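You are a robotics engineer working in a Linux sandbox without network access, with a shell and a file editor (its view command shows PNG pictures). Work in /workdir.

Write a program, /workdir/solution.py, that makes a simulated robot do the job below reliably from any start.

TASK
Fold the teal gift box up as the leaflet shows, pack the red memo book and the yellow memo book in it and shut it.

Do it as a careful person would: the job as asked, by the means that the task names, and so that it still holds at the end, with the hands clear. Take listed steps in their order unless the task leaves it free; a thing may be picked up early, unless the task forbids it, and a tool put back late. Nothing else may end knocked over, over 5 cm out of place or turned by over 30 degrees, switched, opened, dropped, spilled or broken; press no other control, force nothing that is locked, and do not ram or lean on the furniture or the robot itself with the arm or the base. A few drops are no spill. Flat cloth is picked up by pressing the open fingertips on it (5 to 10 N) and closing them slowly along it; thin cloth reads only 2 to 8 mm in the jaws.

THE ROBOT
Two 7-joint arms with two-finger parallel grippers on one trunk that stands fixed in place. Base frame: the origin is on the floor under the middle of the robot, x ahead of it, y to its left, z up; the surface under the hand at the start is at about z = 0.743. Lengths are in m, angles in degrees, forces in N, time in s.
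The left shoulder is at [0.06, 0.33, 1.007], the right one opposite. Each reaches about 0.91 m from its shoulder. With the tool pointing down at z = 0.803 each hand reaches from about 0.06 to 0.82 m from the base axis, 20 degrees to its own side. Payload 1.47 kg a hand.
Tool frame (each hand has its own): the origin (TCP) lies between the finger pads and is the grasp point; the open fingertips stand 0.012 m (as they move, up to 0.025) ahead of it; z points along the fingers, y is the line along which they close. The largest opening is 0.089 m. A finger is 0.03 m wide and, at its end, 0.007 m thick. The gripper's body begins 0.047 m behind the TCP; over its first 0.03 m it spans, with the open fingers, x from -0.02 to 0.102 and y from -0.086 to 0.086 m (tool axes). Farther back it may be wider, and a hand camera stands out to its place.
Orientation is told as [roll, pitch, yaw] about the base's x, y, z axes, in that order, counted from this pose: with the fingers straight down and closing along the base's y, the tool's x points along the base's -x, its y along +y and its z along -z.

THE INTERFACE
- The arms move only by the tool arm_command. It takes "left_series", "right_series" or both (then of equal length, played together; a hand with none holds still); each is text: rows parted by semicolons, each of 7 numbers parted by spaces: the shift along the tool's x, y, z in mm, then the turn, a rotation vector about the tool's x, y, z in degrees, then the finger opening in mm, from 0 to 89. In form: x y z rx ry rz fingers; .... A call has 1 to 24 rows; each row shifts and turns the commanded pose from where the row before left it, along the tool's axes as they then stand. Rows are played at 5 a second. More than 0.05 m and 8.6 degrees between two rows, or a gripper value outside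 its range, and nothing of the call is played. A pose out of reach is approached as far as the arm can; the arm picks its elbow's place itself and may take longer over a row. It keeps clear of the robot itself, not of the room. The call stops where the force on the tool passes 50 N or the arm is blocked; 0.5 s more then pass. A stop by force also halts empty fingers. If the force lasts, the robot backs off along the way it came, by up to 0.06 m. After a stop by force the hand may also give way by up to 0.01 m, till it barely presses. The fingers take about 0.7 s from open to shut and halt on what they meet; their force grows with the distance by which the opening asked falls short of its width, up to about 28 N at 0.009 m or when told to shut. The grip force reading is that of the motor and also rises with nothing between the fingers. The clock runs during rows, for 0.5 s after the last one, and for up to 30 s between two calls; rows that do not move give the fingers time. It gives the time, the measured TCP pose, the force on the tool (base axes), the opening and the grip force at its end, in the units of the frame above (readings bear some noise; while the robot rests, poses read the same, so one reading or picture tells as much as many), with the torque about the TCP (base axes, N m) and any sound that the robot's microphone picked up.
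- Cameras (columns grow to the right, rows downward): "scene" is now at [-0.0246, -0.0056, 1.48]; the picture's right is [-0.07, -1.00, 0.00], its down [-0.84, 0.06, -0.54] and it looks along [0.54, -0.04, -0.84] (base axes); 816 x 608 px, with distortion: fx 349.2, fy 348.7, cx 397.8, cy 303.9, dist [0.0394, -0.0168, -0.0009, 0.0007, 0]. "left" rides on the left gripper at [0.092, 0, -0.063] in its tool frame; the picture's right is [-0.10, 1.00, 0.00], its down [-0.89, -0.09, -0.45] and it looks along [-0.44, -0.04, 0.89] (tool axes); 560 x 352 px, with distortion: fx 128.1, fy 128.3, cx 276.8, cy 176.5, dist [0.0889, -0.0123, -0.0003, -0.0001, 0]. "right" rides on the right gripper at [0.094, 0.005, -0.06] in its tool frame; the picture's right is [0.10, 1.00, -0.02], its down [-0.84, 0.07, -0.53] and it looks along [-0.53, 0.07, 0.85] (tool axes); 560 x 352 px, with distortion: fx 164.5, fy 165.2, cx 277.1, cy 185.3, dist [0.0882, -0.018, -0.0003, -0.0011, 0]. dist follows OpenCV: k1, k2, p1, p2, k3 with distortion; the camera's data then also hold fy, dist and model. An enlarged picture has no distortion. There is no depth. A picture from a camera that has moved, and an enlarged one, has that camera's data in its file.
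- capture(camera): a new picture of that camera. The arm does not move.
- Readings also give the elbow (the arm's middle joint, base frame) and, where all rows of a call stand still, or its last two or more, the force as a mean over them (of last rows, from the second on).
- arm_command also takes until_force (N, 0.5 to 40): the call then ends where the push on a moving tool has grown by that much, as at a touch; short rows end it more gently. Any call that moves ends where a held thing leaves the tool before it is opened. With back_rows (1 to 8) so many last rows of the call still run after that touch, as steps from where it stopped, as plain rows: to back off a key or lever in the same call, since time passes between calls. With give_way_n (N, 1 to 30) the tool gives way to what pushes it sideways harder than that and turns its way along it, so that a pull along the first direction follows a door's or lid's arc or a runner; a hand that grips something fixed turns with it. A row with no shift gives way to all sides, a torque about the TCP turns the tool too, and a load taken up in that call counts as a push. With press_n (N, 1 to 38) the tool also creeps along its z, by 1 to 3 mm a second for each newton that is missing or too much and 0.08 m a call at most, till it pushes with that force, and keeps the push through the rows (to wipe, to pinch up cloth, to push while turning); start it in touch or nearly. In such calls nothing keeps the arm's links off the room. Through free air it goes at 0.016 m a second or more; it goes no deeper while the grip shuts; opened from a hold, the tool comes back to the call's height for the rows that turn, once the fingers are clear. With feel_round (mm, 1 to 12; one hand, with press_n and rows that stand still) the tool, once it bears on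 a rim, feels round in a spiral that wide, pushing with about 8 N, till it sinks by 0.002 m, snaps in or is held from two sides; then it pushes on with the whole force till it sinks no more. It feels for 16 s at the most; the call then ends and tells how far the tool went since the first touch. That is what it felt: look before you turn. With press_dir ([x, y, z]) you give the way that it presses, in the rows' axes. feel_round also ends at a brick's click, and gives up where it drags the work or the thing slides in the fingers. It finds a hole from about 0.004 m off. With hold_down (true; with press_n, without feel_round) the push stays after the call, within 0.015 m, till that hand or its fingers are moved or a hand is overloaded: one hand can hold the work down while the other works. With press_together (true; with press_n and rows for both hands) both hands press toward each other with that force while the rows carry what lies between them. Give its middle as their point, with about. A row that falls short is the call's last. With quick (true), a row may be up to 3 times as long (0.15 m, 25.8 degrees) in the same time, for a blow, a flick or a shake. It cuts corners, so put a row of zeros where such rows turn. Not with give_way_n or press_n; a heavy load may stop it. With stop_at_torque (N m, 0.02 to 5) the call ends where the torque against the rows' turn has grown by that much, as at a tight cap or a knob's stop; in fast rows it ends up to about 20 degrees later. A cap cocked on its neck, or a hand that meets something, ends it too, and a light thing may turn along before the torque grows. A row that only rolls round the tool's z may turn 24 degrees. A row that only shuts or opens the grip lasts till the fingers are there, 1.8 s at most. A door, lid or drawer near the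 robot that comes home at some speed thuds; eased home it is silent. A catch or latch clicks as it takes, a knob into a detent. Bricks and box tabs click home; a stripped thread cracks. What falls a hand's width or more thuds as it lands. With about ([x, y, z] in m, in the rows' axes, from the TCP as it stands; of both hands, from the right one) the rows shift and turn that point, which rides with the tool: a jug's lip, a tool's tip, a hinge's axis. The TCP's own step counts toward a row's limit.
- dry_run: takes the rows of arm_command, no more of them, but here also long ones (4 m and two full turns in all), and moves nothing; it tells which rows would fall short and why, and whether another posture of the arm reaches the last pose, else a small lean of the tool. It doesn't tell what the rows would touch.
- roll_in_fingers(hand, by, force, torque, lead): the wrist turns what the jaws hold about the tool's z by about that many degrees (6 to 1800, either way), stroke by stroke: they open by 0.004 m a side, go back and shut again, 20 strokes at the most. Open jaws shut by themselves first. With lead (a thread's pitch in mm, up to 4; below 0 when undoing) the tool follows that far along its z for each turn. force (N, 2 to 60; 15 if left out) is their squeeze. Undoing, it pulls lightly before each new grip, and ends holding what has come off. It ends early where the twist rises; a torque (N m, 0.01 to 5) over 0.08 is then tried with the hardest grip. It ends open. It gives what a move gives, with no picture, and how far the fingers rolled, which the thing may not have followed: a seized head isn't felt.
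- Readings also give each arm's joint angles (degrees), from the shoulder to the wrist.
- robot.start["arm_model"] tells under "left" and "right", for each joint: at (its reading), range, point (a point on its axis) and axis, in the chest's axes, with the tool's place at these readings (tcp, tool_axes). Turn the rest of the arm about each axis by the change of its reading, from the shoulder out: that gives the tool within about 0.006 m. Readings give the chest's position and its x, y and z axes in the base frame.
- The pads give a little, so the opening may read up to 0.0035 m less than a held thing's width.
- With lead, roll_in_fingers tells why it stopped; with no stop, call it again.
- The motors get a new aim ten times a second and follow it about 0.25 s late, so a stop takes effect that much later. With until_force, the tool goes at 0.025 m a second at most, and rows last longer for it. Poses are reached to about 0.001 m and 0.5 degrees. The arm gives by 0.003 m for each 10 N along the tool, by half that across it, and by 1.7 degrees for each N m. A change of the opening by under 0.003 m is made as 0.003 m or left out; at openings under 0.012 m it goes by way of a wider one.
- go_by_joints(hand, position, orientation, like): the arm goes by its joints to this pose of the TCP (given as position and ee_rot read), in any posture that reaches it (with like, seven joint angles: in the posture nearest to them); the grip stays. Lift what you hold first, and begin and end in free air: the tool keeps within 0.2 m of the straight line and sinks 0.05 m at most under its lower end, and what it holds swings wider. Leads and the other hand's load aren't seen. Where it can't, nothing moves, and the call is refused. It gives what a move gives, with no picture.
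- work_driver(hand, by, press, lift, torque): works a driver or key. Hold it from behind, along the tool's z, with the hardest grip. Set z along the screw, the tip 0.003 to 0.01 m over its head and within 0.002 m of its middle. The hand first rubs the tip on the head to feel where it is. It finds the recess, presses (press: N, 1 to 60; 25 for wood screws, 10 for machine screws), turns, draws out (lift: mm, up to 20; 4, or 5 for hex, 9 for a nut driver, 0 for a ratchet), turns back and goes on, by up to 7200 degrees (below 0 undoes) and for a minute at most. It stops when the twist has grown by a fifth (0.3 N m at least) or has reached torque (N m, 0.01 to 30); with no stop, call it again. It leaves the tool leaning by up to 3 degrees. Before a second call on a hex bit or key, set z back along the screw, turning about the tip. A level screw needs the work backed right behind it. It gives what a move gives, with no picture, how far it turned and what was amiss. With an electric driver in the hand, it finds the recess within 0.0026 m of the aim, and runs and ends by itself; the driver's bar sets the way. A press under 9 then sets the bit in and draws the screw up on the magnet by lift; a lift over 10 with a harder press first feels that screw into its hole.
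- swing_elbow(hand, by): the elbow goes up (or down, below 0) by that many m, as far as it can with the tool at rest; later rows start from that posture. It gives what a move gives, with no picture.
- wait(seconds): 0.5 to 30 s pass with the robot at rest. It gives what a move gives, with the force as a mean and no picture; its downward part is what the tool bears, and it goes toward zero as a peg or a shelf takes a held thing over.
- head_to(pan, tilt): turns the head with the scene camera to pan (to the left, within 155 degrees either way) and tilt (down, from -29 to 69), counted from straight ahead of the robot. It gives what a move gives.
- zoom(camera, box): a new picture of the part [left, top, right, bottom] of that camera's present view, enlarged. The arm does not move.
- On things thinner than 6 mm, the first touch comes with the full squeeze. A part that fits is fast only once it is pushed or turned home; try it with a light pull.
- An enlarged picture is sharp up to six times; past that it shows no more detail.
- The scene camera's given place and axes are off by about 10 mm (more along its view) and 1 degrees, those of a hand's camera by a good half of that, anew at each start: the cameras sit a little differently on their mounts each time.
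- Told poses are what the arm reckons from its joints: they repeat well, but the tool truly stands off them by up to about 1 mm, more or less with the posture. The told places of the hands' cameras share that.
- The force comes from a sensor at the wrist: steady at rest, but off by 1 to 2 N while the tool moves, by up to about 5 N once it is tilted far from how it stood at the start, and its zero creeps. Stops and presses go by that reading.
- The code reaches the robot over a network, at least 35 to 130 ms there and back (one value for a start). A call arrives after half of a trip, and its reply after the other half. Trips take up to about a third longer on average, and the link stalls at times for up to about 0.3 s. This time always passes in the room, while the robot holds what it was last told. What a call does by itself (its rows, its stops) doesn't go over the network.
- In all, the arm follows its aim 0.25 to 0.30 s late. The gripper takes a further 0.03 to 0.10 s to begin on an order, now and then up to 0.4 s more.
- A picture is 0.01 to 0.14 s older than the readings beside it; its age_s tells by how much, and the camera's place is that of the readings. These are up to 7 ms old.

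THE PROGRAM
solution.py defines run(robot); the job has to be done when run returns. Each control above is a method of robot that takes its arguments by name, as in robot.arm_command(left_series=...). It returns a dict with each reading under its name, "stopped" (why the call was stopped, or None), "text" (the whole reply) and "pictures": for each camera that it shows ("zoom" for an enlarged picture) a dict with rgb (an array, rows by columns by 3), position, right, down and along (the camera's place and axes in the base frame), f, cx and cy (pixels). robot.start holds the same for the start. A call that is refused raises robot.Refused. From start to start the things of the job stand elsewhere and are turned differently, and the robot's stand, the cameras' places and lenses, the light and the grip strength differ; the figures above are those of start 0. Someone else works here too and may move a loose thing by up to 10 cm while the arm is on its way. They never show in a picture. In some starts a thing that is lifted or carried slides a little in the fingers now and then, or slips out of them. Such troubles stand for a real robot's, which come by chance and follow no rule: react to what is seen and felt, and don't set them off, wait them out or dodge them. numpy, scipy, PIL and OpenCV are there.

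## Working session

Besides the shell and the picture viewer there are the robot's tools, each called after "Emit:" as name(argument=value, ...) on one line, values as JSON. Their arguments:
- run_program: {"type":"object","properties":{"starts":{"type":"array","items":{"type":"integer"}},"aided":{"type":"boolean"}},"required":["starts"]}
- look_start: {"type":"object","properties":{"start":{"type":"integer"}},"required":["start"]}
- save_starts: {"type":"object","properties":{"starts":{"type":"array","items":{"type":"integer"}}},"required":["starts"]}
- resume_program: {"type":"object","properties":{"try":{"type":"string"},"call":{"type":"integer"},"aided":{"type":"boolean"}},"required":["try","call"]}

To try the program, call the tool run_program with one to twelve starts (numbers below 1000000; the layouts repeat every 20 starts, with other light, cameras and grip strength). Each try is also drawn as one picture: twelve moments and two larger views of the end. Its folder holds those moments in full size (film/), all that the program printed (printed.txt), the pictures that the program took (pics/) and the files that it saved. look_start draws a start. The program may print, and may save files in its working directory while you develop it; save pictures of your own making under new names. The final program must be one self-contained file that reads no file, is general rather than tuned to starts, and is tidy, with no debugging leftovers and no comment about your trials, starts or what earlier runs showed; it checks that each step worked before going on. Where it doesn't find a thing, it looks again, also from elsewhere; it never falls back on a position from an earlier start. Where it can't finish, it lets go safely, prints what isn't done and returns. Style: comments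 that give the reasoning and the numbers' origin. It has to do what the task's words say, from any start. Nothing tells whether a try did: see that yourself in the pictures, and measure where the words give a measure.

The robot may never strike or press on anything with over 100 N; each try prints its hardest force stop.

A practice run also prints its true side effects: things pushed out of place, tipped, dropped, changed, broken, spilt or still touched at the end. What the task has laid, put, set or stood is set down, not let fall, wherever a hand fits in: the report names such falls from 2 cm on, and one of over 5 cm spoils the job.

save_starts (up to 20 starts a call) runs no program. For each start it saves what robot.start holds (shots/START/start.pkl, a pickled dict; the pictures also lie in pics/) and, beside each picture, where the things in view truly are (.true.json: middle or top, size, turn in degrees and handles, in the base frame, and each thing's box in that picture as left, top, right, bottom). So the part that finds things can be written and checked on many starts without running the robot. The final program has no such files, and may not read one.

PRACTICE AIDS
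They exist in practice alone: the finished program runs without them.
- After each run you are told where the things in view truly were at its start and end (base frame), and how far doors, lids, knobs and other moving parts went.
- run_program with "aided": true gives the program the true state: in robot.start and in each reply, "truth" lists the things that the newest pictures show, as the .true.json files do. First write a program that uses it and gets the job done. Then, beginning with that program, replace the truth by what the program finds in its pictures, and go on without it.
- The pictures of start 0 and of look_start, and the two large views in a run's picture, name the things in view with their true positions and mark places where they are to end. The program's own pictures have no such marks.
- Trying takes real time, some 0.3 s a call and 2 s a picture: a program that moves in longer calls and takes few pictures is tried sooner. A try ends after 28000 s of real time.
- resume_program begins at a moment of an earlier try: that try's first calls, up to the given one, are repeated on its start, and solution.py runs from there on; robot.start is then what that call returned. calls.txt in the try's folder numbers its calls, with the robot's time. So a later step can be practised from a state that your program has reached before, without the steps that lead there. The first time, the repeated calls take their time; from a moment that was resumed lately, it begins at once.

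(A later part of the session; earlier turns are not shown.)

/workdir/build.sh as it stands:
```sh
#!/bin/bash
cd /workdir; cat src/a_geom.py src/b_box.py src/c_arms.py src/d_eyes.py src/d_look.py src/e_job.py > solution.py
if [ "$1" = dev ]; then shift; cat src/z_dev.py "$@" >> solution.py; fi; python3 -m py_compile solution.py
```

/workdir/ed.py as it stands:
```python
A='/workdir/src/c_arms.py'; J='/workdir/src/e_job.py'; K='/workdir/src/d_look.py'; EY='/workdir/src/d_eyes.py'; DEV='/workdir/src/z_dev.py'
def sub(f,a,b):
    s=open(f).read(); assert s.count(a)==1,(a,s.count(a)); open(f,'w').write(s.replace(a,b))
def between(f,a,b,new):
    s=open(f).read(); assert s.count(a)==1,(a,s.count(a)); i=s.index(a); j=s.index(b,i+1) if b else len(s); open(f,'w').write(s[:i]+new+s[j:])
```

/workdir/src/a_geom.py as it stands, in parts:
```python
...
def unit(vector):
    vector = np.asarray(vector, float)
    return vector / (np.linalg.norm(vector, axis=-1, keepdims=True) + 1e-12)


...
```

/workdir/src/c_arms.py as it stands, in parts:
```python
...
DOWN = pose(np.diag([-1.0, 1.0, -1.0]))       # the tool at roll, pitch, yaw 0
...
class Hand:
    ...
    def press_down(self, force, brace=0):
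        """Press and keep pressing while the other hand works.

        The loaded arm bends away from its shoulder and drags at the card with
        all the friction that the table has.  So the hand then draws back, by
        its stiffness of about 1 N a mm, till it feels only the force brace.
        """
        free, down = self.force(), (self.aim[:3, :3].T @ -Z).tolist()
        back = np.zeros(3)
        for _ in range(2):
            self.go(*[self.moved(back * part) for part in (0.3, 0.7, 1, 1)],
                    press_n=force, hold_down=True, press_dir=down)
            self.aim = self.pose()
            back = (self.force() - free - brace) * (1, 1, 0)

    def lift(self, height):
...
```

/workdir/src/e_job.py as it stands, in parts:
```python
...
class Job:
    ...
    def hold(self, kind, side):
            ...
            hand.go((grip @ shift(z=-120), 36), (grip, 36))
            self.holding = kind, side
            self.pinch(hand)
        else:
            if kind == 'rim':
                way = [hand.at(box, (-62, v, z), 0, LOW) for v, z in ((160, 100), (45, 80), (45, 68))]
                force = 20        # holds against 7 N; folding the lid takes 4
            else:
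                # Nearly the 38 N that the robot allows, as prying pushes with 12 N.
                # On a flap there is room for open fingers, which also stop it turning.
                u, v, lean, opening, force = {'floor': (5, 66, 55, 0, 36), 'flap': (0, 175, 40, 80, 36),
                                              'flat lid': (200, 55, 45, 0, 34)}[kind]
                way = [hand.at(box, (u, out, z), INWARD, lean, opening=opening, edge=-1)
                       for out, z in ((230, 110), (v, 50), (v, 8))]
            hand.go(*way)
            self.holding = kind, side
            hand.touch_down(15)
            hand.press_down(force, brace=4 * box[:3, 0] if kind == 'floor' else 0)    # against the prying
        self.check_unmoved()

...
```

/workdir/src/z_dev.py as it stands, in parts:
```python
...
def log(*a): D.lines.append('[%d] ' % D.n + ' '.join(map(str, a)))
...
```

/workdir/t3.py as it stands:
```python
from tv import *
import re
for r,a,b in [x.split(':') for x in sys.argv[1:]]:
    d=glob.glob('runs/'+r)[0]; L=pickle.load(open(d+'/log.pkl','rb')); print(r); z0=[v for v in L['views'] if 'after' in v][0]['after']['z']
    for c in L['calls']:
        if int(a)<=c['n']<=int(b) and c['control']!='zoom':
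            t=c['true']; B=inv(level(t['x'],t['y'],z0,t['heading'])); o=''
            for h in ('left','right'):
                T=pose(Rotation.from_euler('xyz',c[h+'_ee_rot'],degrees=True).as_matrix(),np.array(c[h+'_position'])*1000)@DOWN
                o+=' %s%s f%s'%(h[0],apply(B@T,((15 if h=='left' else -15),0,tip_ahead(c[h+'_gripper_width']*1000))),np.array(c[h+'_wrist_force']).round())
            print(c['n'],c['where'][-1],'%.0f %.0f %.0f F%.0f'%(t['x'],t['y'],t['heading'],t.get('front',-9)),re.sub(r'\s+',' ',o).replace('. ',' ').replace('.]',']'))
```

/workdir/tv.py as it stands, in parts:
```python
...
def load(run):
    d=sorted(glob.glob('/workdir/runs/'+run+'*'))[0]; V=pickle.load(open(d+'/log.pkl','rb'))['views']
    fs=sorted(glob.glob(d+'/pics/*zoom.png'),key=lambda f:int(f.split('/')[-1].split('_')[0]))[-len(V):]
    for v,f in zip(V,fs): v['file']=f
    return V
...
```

```bash
cd /workdir && sed -n 39,60p runs/075_start100/calls.txt | awk '{printf "%s:%s%s ",$1,$2,substr($4,1,1)}'; echo; sed -n 39,60p runs/077_start100/calls.txt | awk '{printf "%s:%s%s ",$1,$2,substr($4,1,1)}'; echo; python3 t3.py 077_start100:37:53; python3 - <<'E'
from tv import *
L=pickle.load(open('runs/077_start118/log.pkl','rb'))
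for c in L['calls']:
    if c['n'] in (33,54,55,56,57,58,88,89,112,113,136,137) and c['control']!='zoom': print(c['n'],c['where'][-1],c['clock'],c['right_position'],c['right_ee_rot'],c['right_joint angles'],c['right_elbow'],c['right_wrist_force'])
print(L['calls'][57]['stopped']); print(L['calls'][57]['args']['right_series'][:200])
E
```

```text
39:65.8z 40:69.0a 41:71.2a 42:72.9a 43:78.3a 44:81.5a 45:84.3a 46:88.7a 47:88.8z 48:93.9a 49:97.1a 50:98.2a 51:99.6a 52:102.4a 53:106.6a 54:107.8a 55:110.0a 56:113.3a 57:114.1a 58:114.2z 59:119.2a 60:121.2a 
39:68.3z 40:71.7a 41:73.7a 42:75.3a 43:80.7a 44:81.7a 45:85.0a 46:87.8a 47:92.1a 48:92.2z 49:97.4a 50:100.6a 51:102.2a 52:103.4a 53:105.4a 54:108.4a 55:109.2a 56:114.2a 57:116.0a 58:117.4a 59:118.8a 60:118.8z 
077_start100
37 hold:956 415 148 4 F0  l[ -1 256.6 140.3] f[ 0 -0 -0] r[ 4.4 -66.1 0.8] f[-8 -8 35]
38 hold:956 413 147 4 F0  l[ 1.4 257.6 139.9] f[ 1 -0 -0] r[ 4.5 -66.8 0.7] f[ 9 9 31]
40 raise_front:1164 413 146 4 F0  l[-113.8 82.3 109.3] f[ 0 -0 -0] r[ 4.5 -65.9 0.6] f[ 7 7 35]
41 pry:1141 413 146 4 F0  l[-116.6 -22.8 4.1] f[ 0 -0 0] r[ 4.5 -66 0.6] f[ 6 6 36]
42 pry:1142 413 146 4 F0  l[-117 -22.1 -0.2] f[ 0 -0 0] r[ 4.4 -66 0.6] f[ 7 7 35]
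43 pry:1152 414 146 3 F0  l[-110.3 -25.3 -0.2] f[-5 0 5] r[ 4.6 -66.1 0.6] f[ 7 6 35]
44 pry:1152 414 146 3 F0  l[-110.3 -25.2 -0.2] f[-14 -2 10] r[ 4.5 -66.1 0.6] f[ 8 7 35]
45 pry:1153 415 146 2 F18  l[-107 -25.5 17.6] f[-10 1 1] r[ 5.1 -66.2 0.8] f[ 8 6 35]
46 raise_front:1166 415 146 2 F72  l[-70.1 -25.3 42.9] f[-1 0 0] r[ 5.1 -66.3 0.8] f[ 8 6 35]
47 go_home:894 415 146 2 F33  l[ -9 257.7 138.6] f[ 1 -0 -0] r[ 5 -66.3 0.8] f[ 7 6 36]
49 crease_back:1191 415 146 2 F33  l[-80.1 14.9 19.6] f[0 0 0] r[ 4.8 -66.4 0.8] f[ 7 6 36]
50 crease_back:1192 415 146 2 F83  l[-53.8 15 19.5] f[-1 1 1] r[ 4.7 -66.5 0.8] f[ 7 6 35]
51 pinch:977 415 146 2 F90  l[-53.7 14.5 19.9] f[ 0 -1 0] r[ 4.5 -66.6 0.8] f[ 7 5 36]
52 let_go:969 415 146 2 F90  l[-53.9 14.7 20 ] f[-1 -0 0] r[ -7.8 -73.9 1.6] f[1 2 1]
53 let_go:972 415 146 2 F90  l[-53.7 14.6 20.1] f[-0 0 1] r[ -8.3 -267.7 41.9] f[0 2 1]
54 crease_back:1205 111.9 [0.565, -0.0542, 0.8862] [-43.9, -0.6, 177.1] [4.9, 19.9, 13.3, 114.5, 56.6, 45.4, -21.3] [0.2059, -0.3051, 1.2651] [-0.3, -0.4, -0.2]
55 hold:953 116.7 [0.7366, 0.1239, 0.7723] [0.1, 45.5, -102.3] [21.3, 75.3, 15.8, 44.5, 35.4, 38.3, -79.9] [0.331, -0.209, 1.032] [-0.3, -0.3, 0.5]
56 hold:955 118.8 [0.7371, 0.1236, 0.7648] [0.0, 45.4, -102.4] [21.4, 76.8, 15.8, 43.0, 35.1, 38.5, -79.9] [0.331, -0.208, 1.025] [-0.7, -0.2, 0.4]
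57 hold:956 120.2 [0.7405, 0.1256, 0.7641] [0.5, 46.3, -101.9] [21.5, 78.7, 16.5, 40.1, 34.9, 39.0, -80.2] [0.331, -0.2069, 1.0149] [-11.4, -5.0, 23.6]
58 hold:956 122.0 [0.7383, 0.1243, 0.7643] [2.9, 47.9, -100.7] [19.8, 75.3, 19.3, 47.8, 36.9, 33.3, -85.1] [0.3333, -0.2141, 1.0329] [-1.1, -0.7, 1.6]
88 hold:956 187.9 [0.7089, 0.146, 0.764] [0.7, 46.1, -97.1] [17.1, 75.8, 28.5, 49.5, 22.1, 35.0, -79.6] [0.3349, -0.219, 1.034] [-11.8, -7.1, 25.5]
89 hold:956 189.8 [0.7058, 0.1441, 0.7643] [3.2, 47.7, -95.9] [14.8, 73.5, 31.1, 56.2, 23.4, 29.4, -83.3] [0.3369, -0.2289, 1.0469] [-1.2, -0.2, 1.3]
112 hold:956 241.2 [0.7024, 0.1551, 0.7642] [0.9, 45.9, -94.5] [16.2, 78.1, 33.5, 47.0, 14.3, 37.0, -77.4] [0.3359, -0.2189, 1.0239] [-11.3, -6.2, 24.8]
113 hold:956 243.1 [0.6999, 0.1531, 0.7645] [3.0, 47.4, -93.7] [13.7, 75.8, 35.6, 54.0, 15.4, 31.3, -80.3] [0.3388, -0.231, 1.0371] [-1.0, -0.5, 1.1]
136 hold:956 291.8 [0.6908, 0.1534, 0.7641] [0.2, 45.4, -95.0] [13.2, 75.8, 36.8, 54.1, 10.3, 33.7, -75.5] [0.3389, -0.232, 1.0381] [-12.1, -6.6, 26.4]
137 hold:956 293.2 [0.6881, 0.1513, 0.7639] [2.8, 46.8, -93.9] [10.8, 74.2, 38.7, 60.2, 10.9, 28.1, -78.0] [0.3418, -0.243, 1.0481] [5.8, 7.5, 29.5]
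stopped in row 4 (right hand): the arm was blocked; the commanded pose is now the measured one
-1.4 -2.8 -1.5 0.0 -0.0 0.0 0.0; -1.9 -3.8 -2.1 0.0 -0.0 0.0 0.0; -1.5 -2.8 -1.5 0.0 -0.0 0.0 0.0; 0.0 -0.0 0.0 0.0 -0.0 0.0 0.0
```

```bash
cd /workdir && cat > solution.py <<'E'
def run(robot):
    s = robot.start
    print(s.get('stopped'))
    print(s['text'][:1100])
E
python3 - <<'E'
from tv import *
import collections
R=collections.defaultdict(list)
for d in sorted(glob.glob('runs/07[47]_start*')):
    C=pickle.load(open(d+'/log.pkl','rb'))['calls']
    for p,a,b,n in zip(C,C[1:],C[2:],C[4:]):
        if a['args'].get('hold_down') and b['args'].get('hold_down') and not b['stopped']:
            h='left' if 'left_series' in a['args'] else 'right'; F=lambda c:np.array(c[h+'_wrist_force'])
            T=Rotation.from_euler('xyz',a[h+'_ee_rot'],degrees=True).as_matrix()@DOWN[:3,:3]
            back=T@np.array([[float(x) for x in r.split()[:3]] for r in b['args'][h+'_series'].split(';')]).sum(0); u=unit(back*(1,1,0))
            R[(a['args']['press_n'],round(a[h+'_gripper_width'],2),h)].append([np.linalg.norm(back),(F(a)-F(p))@u,(F(b)-F(p))@u,(F(n)-F(p))@u,F(a)[2],F(n)[2]])
for k,v in R.items(): print(k,len(v),np.mean(v,0),np.std(v,0))
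E
```

```text
(36, 0.0, 'right') 10 [16.2 13.3 -9.9 -7.7 34.  35.4] [1.1 0.9 0.8 0.8 2.2 0.6]
(34, 0.0, 'right') 7 [13.5 13.5 -8.5 -5.1 28.8 33. ] [0.9 0.9 0.6 0.9 1.5 0.5]
(36, 0.09, 'right') 6 [ 8.1  8.1 -0.2  0.6 35.7 35.1] [1.2 1.2 1.5 1.7 2.5 0.7]
(36, 0.08, 'left') 6 [ 8.   8.   0.1  1.2 35.9 35.7] [1.2 1.2 1.  0.8 0.8 0.7]
(20, 0.0, 'right') 7 [ 8.1  8.1 -4.  -3.  20.5 19.9] [1.  1.  1.1 0.4 0.9 0.6]
(36, 0.08, 'right') 1 [ 8.6  8.7 -1.6 -0.9 35.5 34.7] [0. 0. 0. 0. 0. 0.]
(6, 0.0, 'right') 1 [ 1.1  1.1  0.2 -0.6  5.9  6.6] [0. 0. 0. 0. 0. 0.]
(36, 0.09, 'left') 1 [ 8.8  8.9  1.3  2.5 33.6 34.4] [0. 0. 0. 0. 0. 0.]
```

Emit:
resume_program(try="075_start100", call=50, aided=true)

```text
start 100: the program ran to its end; ended at 98 s after 0 calls; force stops 1, the hardest at 50 N; side effects: gift box is still touched; gift box front is still touched; picture: runs/078_start100/film.png
truly, at the start (base frame, m): teal gift box middle [0.419, 0.203, 0.744], turned -116.0 degrees; red memo book middle [0.577, -0.137, 0.761], turned 35.0 degrees; teal gift box inside top [0.422, 0.202, 0.745], turned -116.0 degrees; yellow memo book middle [0.475, -0.228, 0.761], turned 73.0 degrees; stock board middle [0.521, -0.196, 0.748], turned 133.0 degrees; teal gift box front wall middle [0.345, 0.239, 0.744], turned to 0.0 degrees (shut 90.0, open 0.0); teal gift box left outer wall middle [0.467, 0.302, 0.744], turned to -0.0 degrees (shut 90.0, open 0.0); teal gift box back wall middle [0.493, 0.168, 0.744], turned to -0.0 degrees (shut 90.0, open 0.0); teal gift box left front ear middle [0.391, 0.33, 0.744], turned to -0.0 degrees (shut 90.0, open 0.0); teal gift box right lid wing middle [0.526, 0.047, 0.744], turned to 0.0 degrees (shut 90.0, open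 0.0); teal gift box right outer wall middle [0.371, 0.105, 0.744], turned to -0.0 degrees (shut 90.0, open 0.0); teal gift box right front ear middle [0.302, 0.147, 0.744], turned to -0.0 degrees (shut 90.0, open 0.0); teal gift box left wall top middle [0.48, 0.33, 0.744], turned to 0.0 degrees (shut 90.0, open 0.0); teal gift box left back ear middle [0.535, 0.26, 0.744], turned to 0.0 degrees (shut 90.0, open 0.0); teal gift box right back ear middle [0.446, 0.077, 0.744], turned to 0.0 degrees (shut 90.0, open 0.0); teal gift box right wall top middle [0.357, 0.077, 0.744], turned to 0.0 degrees (shut 90.0, open 0.0)
truly, at the end (base frame, m): teal gift box middle [0.415, 0.146, 0.745], turned -87.0 degrees; red memo book middle [0.577, -0.137, 0.761], turned 35.0 degrees; teal gift box inside top [0.419, 0.147, 0.746], turned -87.0 degrees; yellow memo book middle [0.475, -0.228, 0.761], turned 73.0 degrees; teal gift box front wall middle [0.362, 0.144, 0.773], turned to 90.1 degrees (shut 90.0, open 0.0); teal gift box right outer wall middle [0.42, 0.037, 0.745], turned to 0.1 degrees (shut 90.0, open 0.0); teal gift box right front ear middle [0.367, 0.042, 0.771], turned to 0.0 degrees (shut 90.0, open 0.0); teal gift box right wall top middle [0.422, 0.006, 0.745], turned to -0.1 degrees (shut 90.0, open 0.0); teal gift box left front ear middle [0.357, 0.246, 0.771], turned to 0.0 degrees (shut 90.0, open 0.0); teal gift box right back ear middle [0.5, 0.049, 0.745], turned to 0.0 degrees (shut 90.0, open 0.0); teal gift box right inner wall middle [0.423, -0.024, 0.745], turned to 0.1 degrees (shut 90.0, open 0.0); teal gift box left outer wall middle [0.41, 0.256, 0.745], turned to 0.0 degrees (shut 90.0, open 0.0); teal gift box back wall middle [0.497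, 0.15, 0.745], turned to 0.0 degrees (shut 90.0, open 0.0); teal gift box left wall top middle [0.408, 0.287, 0.745], turned to -0.1 degrees (shut 90.0, open 0.0); teal gift box left inner wall middle [0.407, 0.317, 0.745], turned to 0.1 degrees (shut 90.0, open 0.0); teal gift box left back ear middle [0.49, 0.252, 0.745], turned to 0.0 degrees (shut 90.0, open 0.0)
truly, parts that move: teal gift box front wall turns from 90 (shut) to 0 (open) degrees: 0 at the start, 0 to 90.1 on the way, 90.1 at the end; teal gift box left outer wall turns from 90 (shut) to 0 (open) degrees: -0 at the start, -0 to 0.1 on the way, 0 at the end; teal gift box back wall turns from 90 (shut) to 0 (open) degrees: -0 at the start, -0 to -0 on the way, 0 at the end; teal gift box left front ear turns from 90 (shut) to 0 (open) degrees: -0 at the start, -0 to -0 on the way, 0 at the end; teal gift box right lid wing turns from 90 (shut) to 0 (open) degrees: 0 at the start, 0 to 0 on the way, 0 at the end; teal gift box right outer wall turns from 90 (shut) to 0 (open) degrees: -0 at the start, -0 to 0.1 on the way, 0.1 at the end; teal gift box right front ear turns from 90 (shut) to 0 (open) degrees: -0 at the start, -0 to -0 on the way, 0 at the end; teal gift box left wall top turns from 90 (shut) to 0 (open) degrees: 0 at the start, -0.1 to 0 on the way, -0.1 at the end
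stopped in row 2 (right hand): the force on the tool passed its limit at 50 N (the readings are from after the stop); the commanded pose is now the measured one
clock: 98.2
left_position: [0.3602, 0.1747, 0.7884]
left_ee_rot: [0.2, 0.3, 92.7]
left_wrist_force: [0.2, 0.1, 1.6]
left_mean force: [-1.07, -0.02, 0.21]
left_moment: [-0.3, -0.02, -0.04]
left_gripper_width: 0.002
left_finger_force: 24.5
left_joint angles: [31.8, -3.5, -4.7, 155.9, 0.0, 27.7, -60.2]
left_elbow: [0.0911, 0.316, 1.303]
right_position: [0.4218, 0.068, 0.7713]
right_ee_rot: [3.7, 57.5, -83.5]
right_wrist_force: [-0.8, 0.8, 3.9]
right_mean force: [6.25, 4.83, 37.75]
right_moment: [-0.23, 0.09, 0.12]
right_gripper_width: 0.0
right_finger_force: 22.7
right_joint angles: [26.8, 29.0, 7.7, 126.3, 102.8, 44.5, -154.5]
right_elbow: [0.224, -0.2392, 1.2381]
left joints allow a turn about the tool's z of: [110.0, -230.0]
chest position: [-0.0001, 0.0001, 1.007]
chest axes: [[1.0, 0.0, 0.0], [0.0, 1.0, 0.0], [0.0, 0.0, 1.0]]
head pan, tilt: [-3.6, 57.0]
stops so far: 1, the hardest at 50 N
stopped in row 2 (right hand): the force on the tool passed its limit at 50 N (the readings are from after the stop); the commanded pose is now the measured one
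```

```bash
cd /workdir && grep -h STOP runs/07[1-4]_start*/log.txt | cut -c1-150; cat res.py; python3 - <<'E'
from ed import *
sub(A,'''        all the friction that the table has.  So the hand then draws back, by
        its stiffness of about 1 N a mm, till it feels only the force brace.
''','''        all the friction that the table has.  So the hand then draws back, by
        its stiffness, till it feels only the force brace.
''')
sub(A,'''        back = np.zeros(3)
''','''        back, stiffness = np.zeros(3), 1.0 if self.opening else 1.5       # N a mm; open fingers are softer
''')
sub(A,'''- brace) * (1, 1, 0)
''','''- brace) * (1, 1, 0) / stiffness
''')
sub(J,'''                # Nearly the 38 N that the robot allows, as prying pushes with 12 N.
''','''                # Hard, as prying pushes with 12 N, but so that a jolt stays under the 50 N stop.
''')
sub(J,"'floor': (5, 66, 55, 0, 36)","'floor': (5, 66, 55, 0, 33)")
sub(J,"'flat lid': (200, 55, 45, 0, 34)","'flat lid': (200, 55, 45, 0, 30)")
sub(J,"brace=4 * box","brace=7 * box")
E
python3 res.py 077_start118 3
```

```text
[21] STOP ['put_back:885', 'drag:910'] stopped in row 3 (left hand): the force on the tool passed its limit at 50 N (the readings
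[35] STOP ['raise_front:962', 'pry:950'] stopped in row 3 (left hand): the force on the tool passed its limit at 50 N (the readings
# res.py RUN STEP [LAST] [extra.py]: build a dev solution that resumes at that step; prints try and call
import sys,glob,pickle,subprocess
d=sorted(glob.glob('/workdir/runs/'+sys.argv[1]+'*'))[0]; i,n,b=[m for m in pickle.load(open(d+'/log.pkl','rb'))['marks'] if m[0]==int(sys.argv[2])][0]
open('/tmp/res.py','w').write('BLOB = %r\nFIRST = %d\nLAST = %s\n'%(b,i,sys.argv[3] if len(sys.argv)>3 else 99))
subprocess.run(['/workdir/build.sh','dev','/tmp/res.py']+sys.argv[4:]); print(d.split('/')[-1],n,open(d+'/calls.txt').read().split('\n')[n-1:n+1])
077_start118 47 ['47 94.8 s zoom', '48 99.0 s arm_command']
```

```bash
cd /workdir && python3 res.py 077_start118 2 4
```

```text
077_start118 33 ['33 61.8 s zoom', '34 66.7 s arm_command']
```

Emit:
resume_program(try="077_start118", call=33, aided=true)

```text
start 118: the program ran to its end; ended at 196 s after 48 calls; force stops 0; side effects: gift box right inner is still touched; picture: runs/079_start118/film.png
truly, at the start (base frame, m): teal gift box middle [0.591, 0.187, 0.736], turned -63.0 degrees; red memo book middle [0.595, -0.119, 0.751], turned -10.0 degrees; teal gift box inside top [0.595, 0.189, 0.737], turned -63.0 degrees; yellow memo book middle [0.667, -0.193, 0.751], turned 130.0 degrees; teal gift box left front ear middle [0.473, 0.242, 0.736], turned to -0.0 degrees (shut 90.0, open 0.0); teal gift box front wall middle [0.518, 0.15, 0.736], turned to 0.0 degrees (shut 90.0, open 0.0); teal gift box left outer wall middle [0.542, 0.285, 0.736], turned to -0.0 degrees (shut 90.0, open 0.0); teal gift box left wall top middle [0.528, 0.312, 0.736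], turned to 0.0 degrees (shut 90.0, open 0.0); teal gift box left inner wall middle [0.514, 0.339, 0.736], turned to 0.0 degrees (shut 90.0, open 0.0); teal gift box right front ear middle [0.566, 0.06, 0.736], turned to -0.0 degrees (shut 90.0, open 0.0); teal gift box left back ear middle [0.617, 0.314, 0.736], turned to 0.0 degrees (shut 90.0, open 0.0); teal gift box right outer wall middle [0.641, 0.09, 0.736], turned to -0.0 degrees (shut 90.0, open 0.0); teal gift box back wall middle [0.664, 0.224, 0.736], turned to -0.0 degrees (shut 90.0, open 0.0); teal gift box right wall top middle [0.655, 0.062, 0.736], turned to 0.0 degrees (shut 90.0, open 0.0); teal gift box right inner wall middle [0.668, 0.035, 0.736], turned to 0.0 degrees (shut 90.0, open 0.0); teal gift box right back ear middle [0.709, 0.133, 0.736], turned to 0.0 degrees (shut 90.0, open 0.0)
truly, at the end (base frame, m): teal gift box middle [0.528, 0.23, 0.736], turned -93.0 degrees; red memo book middle [0.595, -0.119, 0.751], turned -10.0 degrees; teal gift box inside top [0.532, 0.23, 0.737], turned -93.0 degrees; yellow memo book middle [0.667, -0.193, 0.751], turned 130.0 degrees; teal gift box right inner wall middle [0.519, 0.06, 0.736], turned to 0.5 degrees (shut 90.0, open 0.0); teal gift box right wall top middle [0.52, 0.09, 0.736], turned to -0.4 degrees (shut 90.0, open 0.0); teal gift box right outer wall middle [0.522, 0.121, 0.736], turned to -0.0 degrees (shut 90.0, open 0.0); teal gift box right front ear middle [0.467, 0.131, 0.762], turned to -1.1 degrees (shut 90.0, open 0.0); teal gift box right back ear middle [0.586, 0.125, 0.761], turned to 0.1 degrees (shut 90.0, open 0.0); teal gift box right lid wing middle [0.618, 0.131, 0.839], turned to 0.0 degrees (shut 90.0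, open 0.0); teal gift box front wall middle [0.473, 0.233, 0.764], turned to 86.5 degrees (shut 90.0, open 0.0); teal gift box back wall middle [0.592, 0.226, 0.762], turned to 67.9 degrees (shut 90.0, open 0.0); teal gift box left inner wall middle [0.537, 0.4, 0.736], turned to 0.1 degrees (shut 90.0, open 0.0); teal gift box left wall top middle [0.536, 0.37, 0.736], turned to -0.1 degrees (shut 90.0, open 0.0); teal gift box lid middle [0.622, 0.225, 0.837], turned to 0.3 degrees (shut 90.0, open 0.0); teal gift box left lid wing middle [0.628, 0.318, 0.839], turned to 0.1 degrees (shut 90.0, open 0.0)
truly, parts that move: teal gift box left front ear turns from 90 (shut) to 0 (open) degrees: -0 at the start, -11 to -0 on the way, -11 at the end; teal gift box front wall turns from 90 (shut) to 0 (open) degrees: 0 at the start, -56.9 to 146.5 on the way, 86.5 at the end; teal gift box left outer wall turns from 90 (shut) to 0 (open) degrees: -0 at the start, -1.9 to 0.8 on the way, 0.1 at the end; teal gift box left wall top turns from 90 (shut) to 0 (open) degrees: 0 at the start, -0.1 to 0 on the way, -0.1 at the end; teal gift box left inner wall turns from 90 (shut) to 0 (open) degrees: 0 at the start, 0 to 0.1 on the way, 0.1 at the end; teal gift box right front ear turns from 90 (shut) to 0 (open) degrees: -0 at the start, -11.2 to -0 on the way, -1.1 at the end; teal gift box left back ear turns from 90 (shut) to 0 (open) degrees: 0 at the start, 0 to 0 on the way, 0 at the end; teal gift box right outer wall turns from 90 (shut) to 0 (open) degrees: -0 at the start, -2.2 to 0.8 on the way, -0 at the end
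[81] END F=86 B=68 | 528 230 -3.0
```

```bash
cd /workdir && d=$(ls runs | tail -1); echo $d; cut -c1-170 runs/$d/log.txt; python3 - <<E
from tv import *
for c in pickle.load(open('runs/$d/log.pkl','rb'))['calls'][:34]:
    t=c['true']
    if c['control']!='zoom' and c['right_wrist_force'][2]>5: print(c['n'],c['where'][-1],'%.0f %.0f %.0f'%(t.get('x',0),t.get('y',0),t.get('heading',0)),np.round(c['left_wrist_force']),np.round(c['right_wrist_force']),np.array(c['right_position'][:2])*1000)
E
```

```text
079_start118
[47] 2 raise_front | F=34 | 596 225 -2.5 t=95
[76] 3 crease_back | F=52 B=68 | 527 230 -3.0 t=174
[81] 4 crease_front | F=87 B=68 | 528 230 -3.1 t=196
[81] END F=86 B=68 | 528 230 -3.0
36 hold:956 596 225 -2 [-0.  0. -0.] [-8. -9. 29.] [598.4 147.3]
37 hold:956 596 225 -2 [-0.  0. -0.] [ 9.  4. 27.] [597.4 146.8]
39 raise_front:1164 596 225 -2 [ 0.  0. -0.] [ 7.  2. 32.] [597.4 146.7]
40 pry:1141 596 225 -2 [ 0.  0. -0.] [ 7.  2. 32.] [597.3 146.7]
41 pry:1142 596 225 -2 [ 0.  0. -0.] [ 7.  2. 32.] [597.3 146.7]
42 pry:1152 596 225 -2 [-1. -0.  2.] [ 6.  2. 32.] [597.2 146.7]
43 pry:1152 596 225 -2 [-11.  -0.   8.] [ 7.  2. 32.] [597.2 146.6]
44 pry:1153 596 225 -3 [-7.  0. -0.] [ 7.  2. 32.] [597.3 146.6]
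45 raise_front:1166 596 225 -3 [-1.  1. -0.] [ 7.  2. 32.] [597.2 146.6]
46 go_home:894 596 225 -3 [-0.  0. -0.] [ 6.  2. 32.] [597.1 146.5]
48 crease_back:1191 596 225 -3 [ 0.  0. -0.] [ 6.  2. 33.] [597.1 146.5]
49 crease_back:1192 597 225 -3 [-1.  0.  0.] [ 6.  1. 33.] [597.2 146.5]
50 pinch:977 596 225 -3 [ 0. -0. -0.] [ 5.  1. 33.] [596.9 146.4]
51 let_go:969 595 224 -3 [-2. -1.  0.] [3. 2. 7.] [589.2 142.3]
57 hold:956 561 228 -12 [ 3. -1.  0.] [-10.  -4.  23.] [742.7 125.8]
58 hold:956 561 228 -12 [ 3. -1.  0.] [-1.  2. 27.] [742.1 125.2]
60 crease_back:1209 613 217 -12 [-0.  3.  1.] [-3.  1. 30.] [742.2 125.1]
61 crease_back:1209 657 207 -12 [2. 3. 4.] [-3.  1. 29.] [742.2 125.1]
62 crease_back:1210 657 207 -12 [1. 3. 4.] [-3.  1. 29.] [742.2 125.1]
63 crease_back:1211 610 217 -12 [ 1.  2. -0.] [-2.  1. 29.] [742.2 125.1]
64 let_go:969 608 216 -13 [-0. -1. -0.] [2. 1. 7.] [737.6 122.4]
```

```bash
cd /workdir && ./build.sh && awk 'length>112' solution.py; wc -l solution.py; cp -r src src_bak080
```

```text
1668 solution.py
```

Emit:
run_program(starts=[108,110,112,114,115,116,117,119,125,138,120,131], aided=false)

```text
start 108: the program ran to its end; ended at 715 s after 269 calls; force stops 0; side effects: none; picture: runs/080_start108/film.png
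truly, at the start (base frame, m): teal gift box middle [0.42, 0.203, 0.742], turned -117.0 degrees; red memo book middle [0.335, -0.197, 0.758], turned 14.0 degrees; teal gift box inside top [0.423, 0.201, 0.743], turned -117.0 degrees; yellow memo book middle [0.404, -0.099, 0.758], turned -30.0 degrees; teal gift box left inner wall middle [0.496, 0.356, 0.742], turned to 0.0 degrees (shut 90.0, open 0.0); teal gift box left wall top middle [0.483, 0.329, 0.742], turned to 0.0 degrees (shut 90.0, open 0.0); teal gift box left outer wall middle [0.469, 0.301, 0.742], turned to -0.0 degrees (shut 90.0, open 0.0); teal gift box left back ear middle [0.537, 0.258, 0.742], turned to 0.0 degrees (shut 90.0, open 0.0); teal gift box left front ear middle [0.394, 0.33, 0.742], turned to -0.0 degrees (shut 90.0, open 0.0); stock board middle [0.383, -0.157, 0.746], turned 138.0 degrees; teal gift box left lid wing middle [0.609, 0.213, 0.742], turned to 0.0 degrees (shut 90.0, open 0.0); teal gift box right lid wing middle [0.525, 0.046, 0.742], turned to 0.0 degrees (shut 90.0, open 0.0); teal gift box back wall middle [0.493, 0.166, 0.742], turned to -0.0 degrees (shut 90.0, open 0.0); teal gift box right back ear middle [0.446, 0.076, 0.742], turned to 0.0 degrees (shut 90.0, open 0.0); teal gift box front wall middle [0.347, 0.24, 0.742], turned to 0.0 degrees (shut 90.0, open 0.0); teal gift box right inner wall middle [0.344, 0.051, 0.742], turned to 0.0 degrees (shut 90.0, open 0.0)
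truly, at the end (base frame, m): teal gift box middle [0.421, 0.162, 0.742], turned -96.0 degrees; teal gift box inside top [0.425, 0.162, 0.743], turned -96.0 degrees; stock board middle [0.383, -0.157, 0.746], turned 138.0 degrees; teal gift box right wall top middle [0.414, 0.084, 0.799], turned to 90.5 degrees (shut 90.0, open 0.0); teal gift box right outer wall middle [0.413, 0.082, 0.771], turned to 89.6 degrees (shut 90.0, open 0.0); teal gift box right front ear middle [0.383, 0.087, 0.77], turned to 89.5 degrees (shut 90.0, open 0.0); teal gift box right inner wall middle [0.414, 0.086, 0.771], turned to 89.4 degrees (shut 90.0, open 0.0); teal gift box left wall top middle [0.429, 0.241, 0.799], turned to 94.6 degrees (shut 90.0, open 0.0); teal gift box right back ear middle [0.443, 0.081, 0.769], turned to 89.5 degrees (shut 90.0, open 0.0); teal gift box right lid wing middle [0.414, 0.095, 0.777], turned to 102.5 degrees (shut 90.0, open 0.0); teal gift box left outer wall middle [0.429, 0.243, 0.771], turned to 89.6 degrees (shut 90.0, open 0.0); teal gift box left front ear middle [0.399, 0.243, 0.77], turned to 89.5 degrees (shut 90.0, open 0.0); teal gift box left inner wall middle [0.429, 0.238, 0.771], turned to 85.2 degrees (shut 90.0, open 0.0); teal gift box left back ear middle [0.458, 0.238, 0.769], turned to 89.5 degrees (shut 90.0, open 0.0); teal gift box left lid wing middle [0.428, 0.23, 0.777], turned to 102.0 degrees (shut 90.0, open 0.0); teal gift box lid middle [0.422, 0.162, 0.797], turned to 91.5 degrees (shut 90.0, open 0.0)
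truly, parts that move: teal gift box left inner wall turns from 90 (shut) to 0 (open) degrees: 0 at the start, 0 to 98.3 on the way, 85.2 at the end; teal gift box left wall top turns from 90 (shut) to 0 (open) degrees: 0 at the start, -0.5 to 97.7 on the way, 94.6 at the end; teal gift box left outer wall turns from 90 (shut) to 0 (open) degrees: -0 at the start, -2 to 93.4 on the way, 89.6 at the end; teal gift box left back ear turns from 90 (shut) to 0 (open) degrees: 0 at the start, 0 to 139.7 on the way, 89.5 at the end; teal gift box left front ear turns from 90 (shut) to 0 (open) degrees: -0 at the start, -11 to 145.2 on the way, 89.5 at the end; teal gift box left lid wing turns from 90 (shut) to 0 (open) degrees: 0 at the start, -2.4 to 171.5 on the way, 102 at the end; teal gift box right lid wing turns from 90 (shut) to 0 (open) degrees: 0 at the start, 0 to 172 on the way, 102.5 at the end; teal gift box back wall turns from 90 (shut) to 0 (open) degrees: -0 at the start, -0 to 142.4 on the way, 89.8 at the end

start 110: the program ran to its end; ended at 696 s after 266 calls; force stops 0; side effects: none; picture: runs/080_start110/film.png
truly, at the start (base frame, m): teal gift box middle [0.41, 0.11, 0.734], turned -95.0 degrees; red memo book middle [0.699, -0.128, 0.75], turned 18.0 degrees; teal gift box inside top [0.414, 0.11, 0.735], turned -95.0 degrees; yellow memo book middle [0.571, -0.152, 0.75], turned 130.0 degrees; teal gift box left outer wall middle [0.42, 0.219, 0.734], turned to -0.0 degrees (shut 90.0, open 0.0); teal gift box left wall top middle [0.423, 0.25, 0.734], turned to 0.0 degrees (shut 90.0, open 0.0); teal gift box left back ear middle [0.499, 0.204, 0.734], turned to 0.0 degrees (shut 90.0, open 0.0); teal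 gift box left front ear middle [0.339, 0.219, 0.734], turned to -0.0 degrees (shut 90.0, open 0.0); teal gift box left inner wall middle [0.425, 0.28, 0.734], turned to 0.0 degrees (shut 90.0, open 0.0); teal gift box back wall middle [0.492, 0.103, 0.734], turned to -0.0 degrees (shut 90.0, open 0.0); teal gift box front wall middle [0.329, 0.118, 0.734], turned to 0.0 degrees (shut 90.0, open 0.0); teal gift box right inner wall middle [0.394, -0.06, 0.734], turned to 0.0 degrees (shut 90.0, open 0.0); teal gift box left lid wing middle [0.582, 0.189, 0.734], turned to 0.0 degrees (shut 90.0, open 0.0); teal gift box right wall top middle [0.397, -0.03, 0.734], turned to 0.0 degrees (shut 90.0, open 0.0); teal gift box lid middle [0.572, 0.095, 0.734], turned to -0.0 degrees (shut 90.0, open 0.0); teal gift box right outer wall middle [0.4, 0.001, 0.734], turned to -0.0 degrees (shut 90.0, open 0.0)
truly, at the end (base frame, m): teal gift box middle [0.427, 0.107, 0.734], turned -90.0 degrees; red memo book middle [0.428, 0.108, 0.743], turned 90.0 degrees; teal gift box inside top [0.431, 0.107, 0.735], turned -90.0 degrees; yellow memo book middle [0.431, 0.108, 0.758], turned -90.0 degrees; teal gift box right wall top middle [0.428, 0.029, 0.791], turned to 91.7 degrees (shut 90.0, open 0.0); teal gift box right outer wall middle [0.428, 0.026, 0.762], turned to 89.6 degrees (shut 90.0, open 0.0); teal gift box right inner wall middle [0.428, 0.031, 0.762], turned to 88.2 degrees (shut 90.0, open 0.0); teal gift box right front ear middle [0.397, 0.028, 0.761], turned to 89.5 degrees (shut 90.0, open 0.0); teal gift box right back ear middle [0.457, 0.029, 0.76], turned to 89.5 degrees (shut 90.0, open 0.0); teal gift box right lid wing middle [0.427, 0.039,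 0.768], turned to 102.4 degrees (shut 90.0, open 0.0); teal gift box left wall top middle [0.427, 0.186, 0.79], turned to 93.7 degrees (shut 90.0, open 0.0); teal gift box left outer wall middle [0.427, 0.188, 0.762], turned to 89.6 degrees (shut 90.0, open 0.0); teal gift box left front ear middle [0.396, 0.186, 0.761], turned to 89.5 degrees (shut 90.0, open 0.0); teal gift box left inner wall middle [0.427, 0.183, 0.762], turned to 86.1 degrees (shut 90.0, open 0.0); teal gift box left back ear middle [0.456, 0.186, 0.76], turned to 89.5 degrees (shut 90.0, open 0.0); teal gift box left lid wing middle [0.426, 0.175, 0.768], turned to 102.3 degrees (shut 90.0, open 0.0)
truly, parts that move: teal gift box left outer wall turns from 90 (shut) to 0 (open) degrees: -0 at the start, -2 to 94.3 on the way, 89.6 at the end; teal gift box left wall top turns from 90 (shut) to 0 (open) degrees: 0 at the start, -0.5 to 97.4 on the way, 93.7 at the end; teal gift box left back ear turns from 90 (shut) to 0 (open) degrees: 0 at the start, 0 to 138.7 on the way, 89.5 at the end; teal gift box left front ear turns from 90 (shut) to 0 (open) degrees: -0 at the start, -11 to 141.2 on the way, 89.5 at the end; teal gift box left inner wall turns from 90 (shut) to 0 (open) degrees: 0 at the start, 0 to 99.1 on the way, 86.1 at the end; teal gift box back wall turns from 90 (shut) to 0 (open) degrees: -0 at the start, -0 to 142.3 on the way, 90 at the end; teal gift box front wall turns from 90 (shut) to 0 (open) degrees: 0 at the start, -58.3 to 145.5 on the way, 89.4 at the end; teal gift box right inner wall turns from 90 (shut) to 0 (open) degrees: 0 at the start, -1.5 to 97 on the way, 88.2 at the end

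start 112: the program ran to its end; ended at 666 s after 265 calls; force stops 0; side effects: none; picture: runs/080_start112/film.png
truly, at the start (base frame, m): teal gift box middle [0.437, 0.099, 0.736], turned -86.0 degrees; red memo book middle [0.435, -0.299, 0.753], turned -137.0 degrees; teal gift box inside top [0.441, 0.099, 0.737], turned -86.0 degrees; yellow memo book middle [0.467, -0.211, 0.753], turned -166.0 degrees; stock board middle [0.452, -0.254, 0.74], turned -19.0 degrees; teal gift box left outer wall middle [0.428, 0.208, 0.736], turned to -0.0 degrees (shut 90.0, open 0.0); teal gift box back wall middle [0.518, 0.105, 0.736], turned to -0.0 degrees (shut 90.0, open 0.0); teal gift box left back ear middle [0.509, 0.206, 0.736], turned to 0.0 degrees (shut 90.0, open 0.0); teal gift box left wall top middle [0.426, 0.239, 0.736], turned to 0.0 degrees (shut 90.0, open 0.0); teal gift box front wall middle [0.355, 0.093, 0.736], turned to 0.0 degrees (shut 90.0, open 0.0); teal gift box left front ear middle [0.349, 0.194, 0.736], turned to -0.0 degrees (shut 90.0, open 0.0); teal gift box left inner wall middle [0.424, 0.269, 0.736], turned to 0.0 degrees (shut 90.0, open 0.0); teal gift box right outer wall middle [0.445, -0.01, 0.736], turned to -0.0 degrees (shut 90.0, open 0.0); teal gift box lid middle [0.599, 0.111, 0.736], turned to -0.0 degrees (shut 90.0, open 0.0); teal gift box right back ear middle [0.524, 0.003, 0.736], turned to 0.0 degrees (shut 90.0, open 0.0); teal gift box left lid wing middle [0.594, 0.204, 0.736], turned to 0.0 degrees (shut 90.0, open 0.0)
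truly, at the end (base frame, m): teal gift box middle [0.428, 0.11, 0.736], turned -94.0 degrees; red memo book middle [0.429, 0.11, 0.761], turned -94.0 degrees; teal gift box inside top [0.432, 0.109, 0.737], turned -94.0 degrees; yellow memo book middle [0.43, 0.11, 0.745], turned -95.0 degrees; stock board middle [0.452, -0.254, 0.74], turned -19.0 degrees; teal gift box right wall top middle [0.422, 0.031, 0.793], turned to 93.1 degrees (shut 90.0, open 0.0); teal gift box right outer wall middle [0.422, 0.029, 0.765], turned to 89.6 degrees (shut 90.0, open 0.0); teal gift box right front ear middle [0.391, 0.034, 0.763], turned to 89.5 degrees (shut 90.0, open 0.0); teal gift box right inner wall middle [0.422, 0.034, 0.765], turned to 86.8 degrees (shut 90.0, open 0.0); teal gift box left wall top middle [0.434, 0.188, 0.793], turned to 91.6 degrees (shut 90.0, open 0.0); teal gift box right back ear middle [0.451, 0.029, 0.763], turned to 89.5 degrees (shut 90.0, open 0.0); teal gift box right lid wing middle [0.422, 0.042, 0.77], turned to 102.4 degrees (shut 90.0, open 0.0); teal gift box left outer wall middle [0.434, 0.19, 0.765], turned to 89.5 degrees (shut 90.0, open 0.0); teal gift box left front ear middle [0.403, 0.19, 0.763], turned to 89.5 degrees (shut 90.0, open 0.0); teal gift box left inner wall middle [0.433, 0.185, 0.765], turned to 87.7 degrees (shut 90.0, open 0.0); teal gift box left back ear middle [0.463, 0.186, 0.763], turned to 89.5 degrees (shut 90.0, open 0.0)
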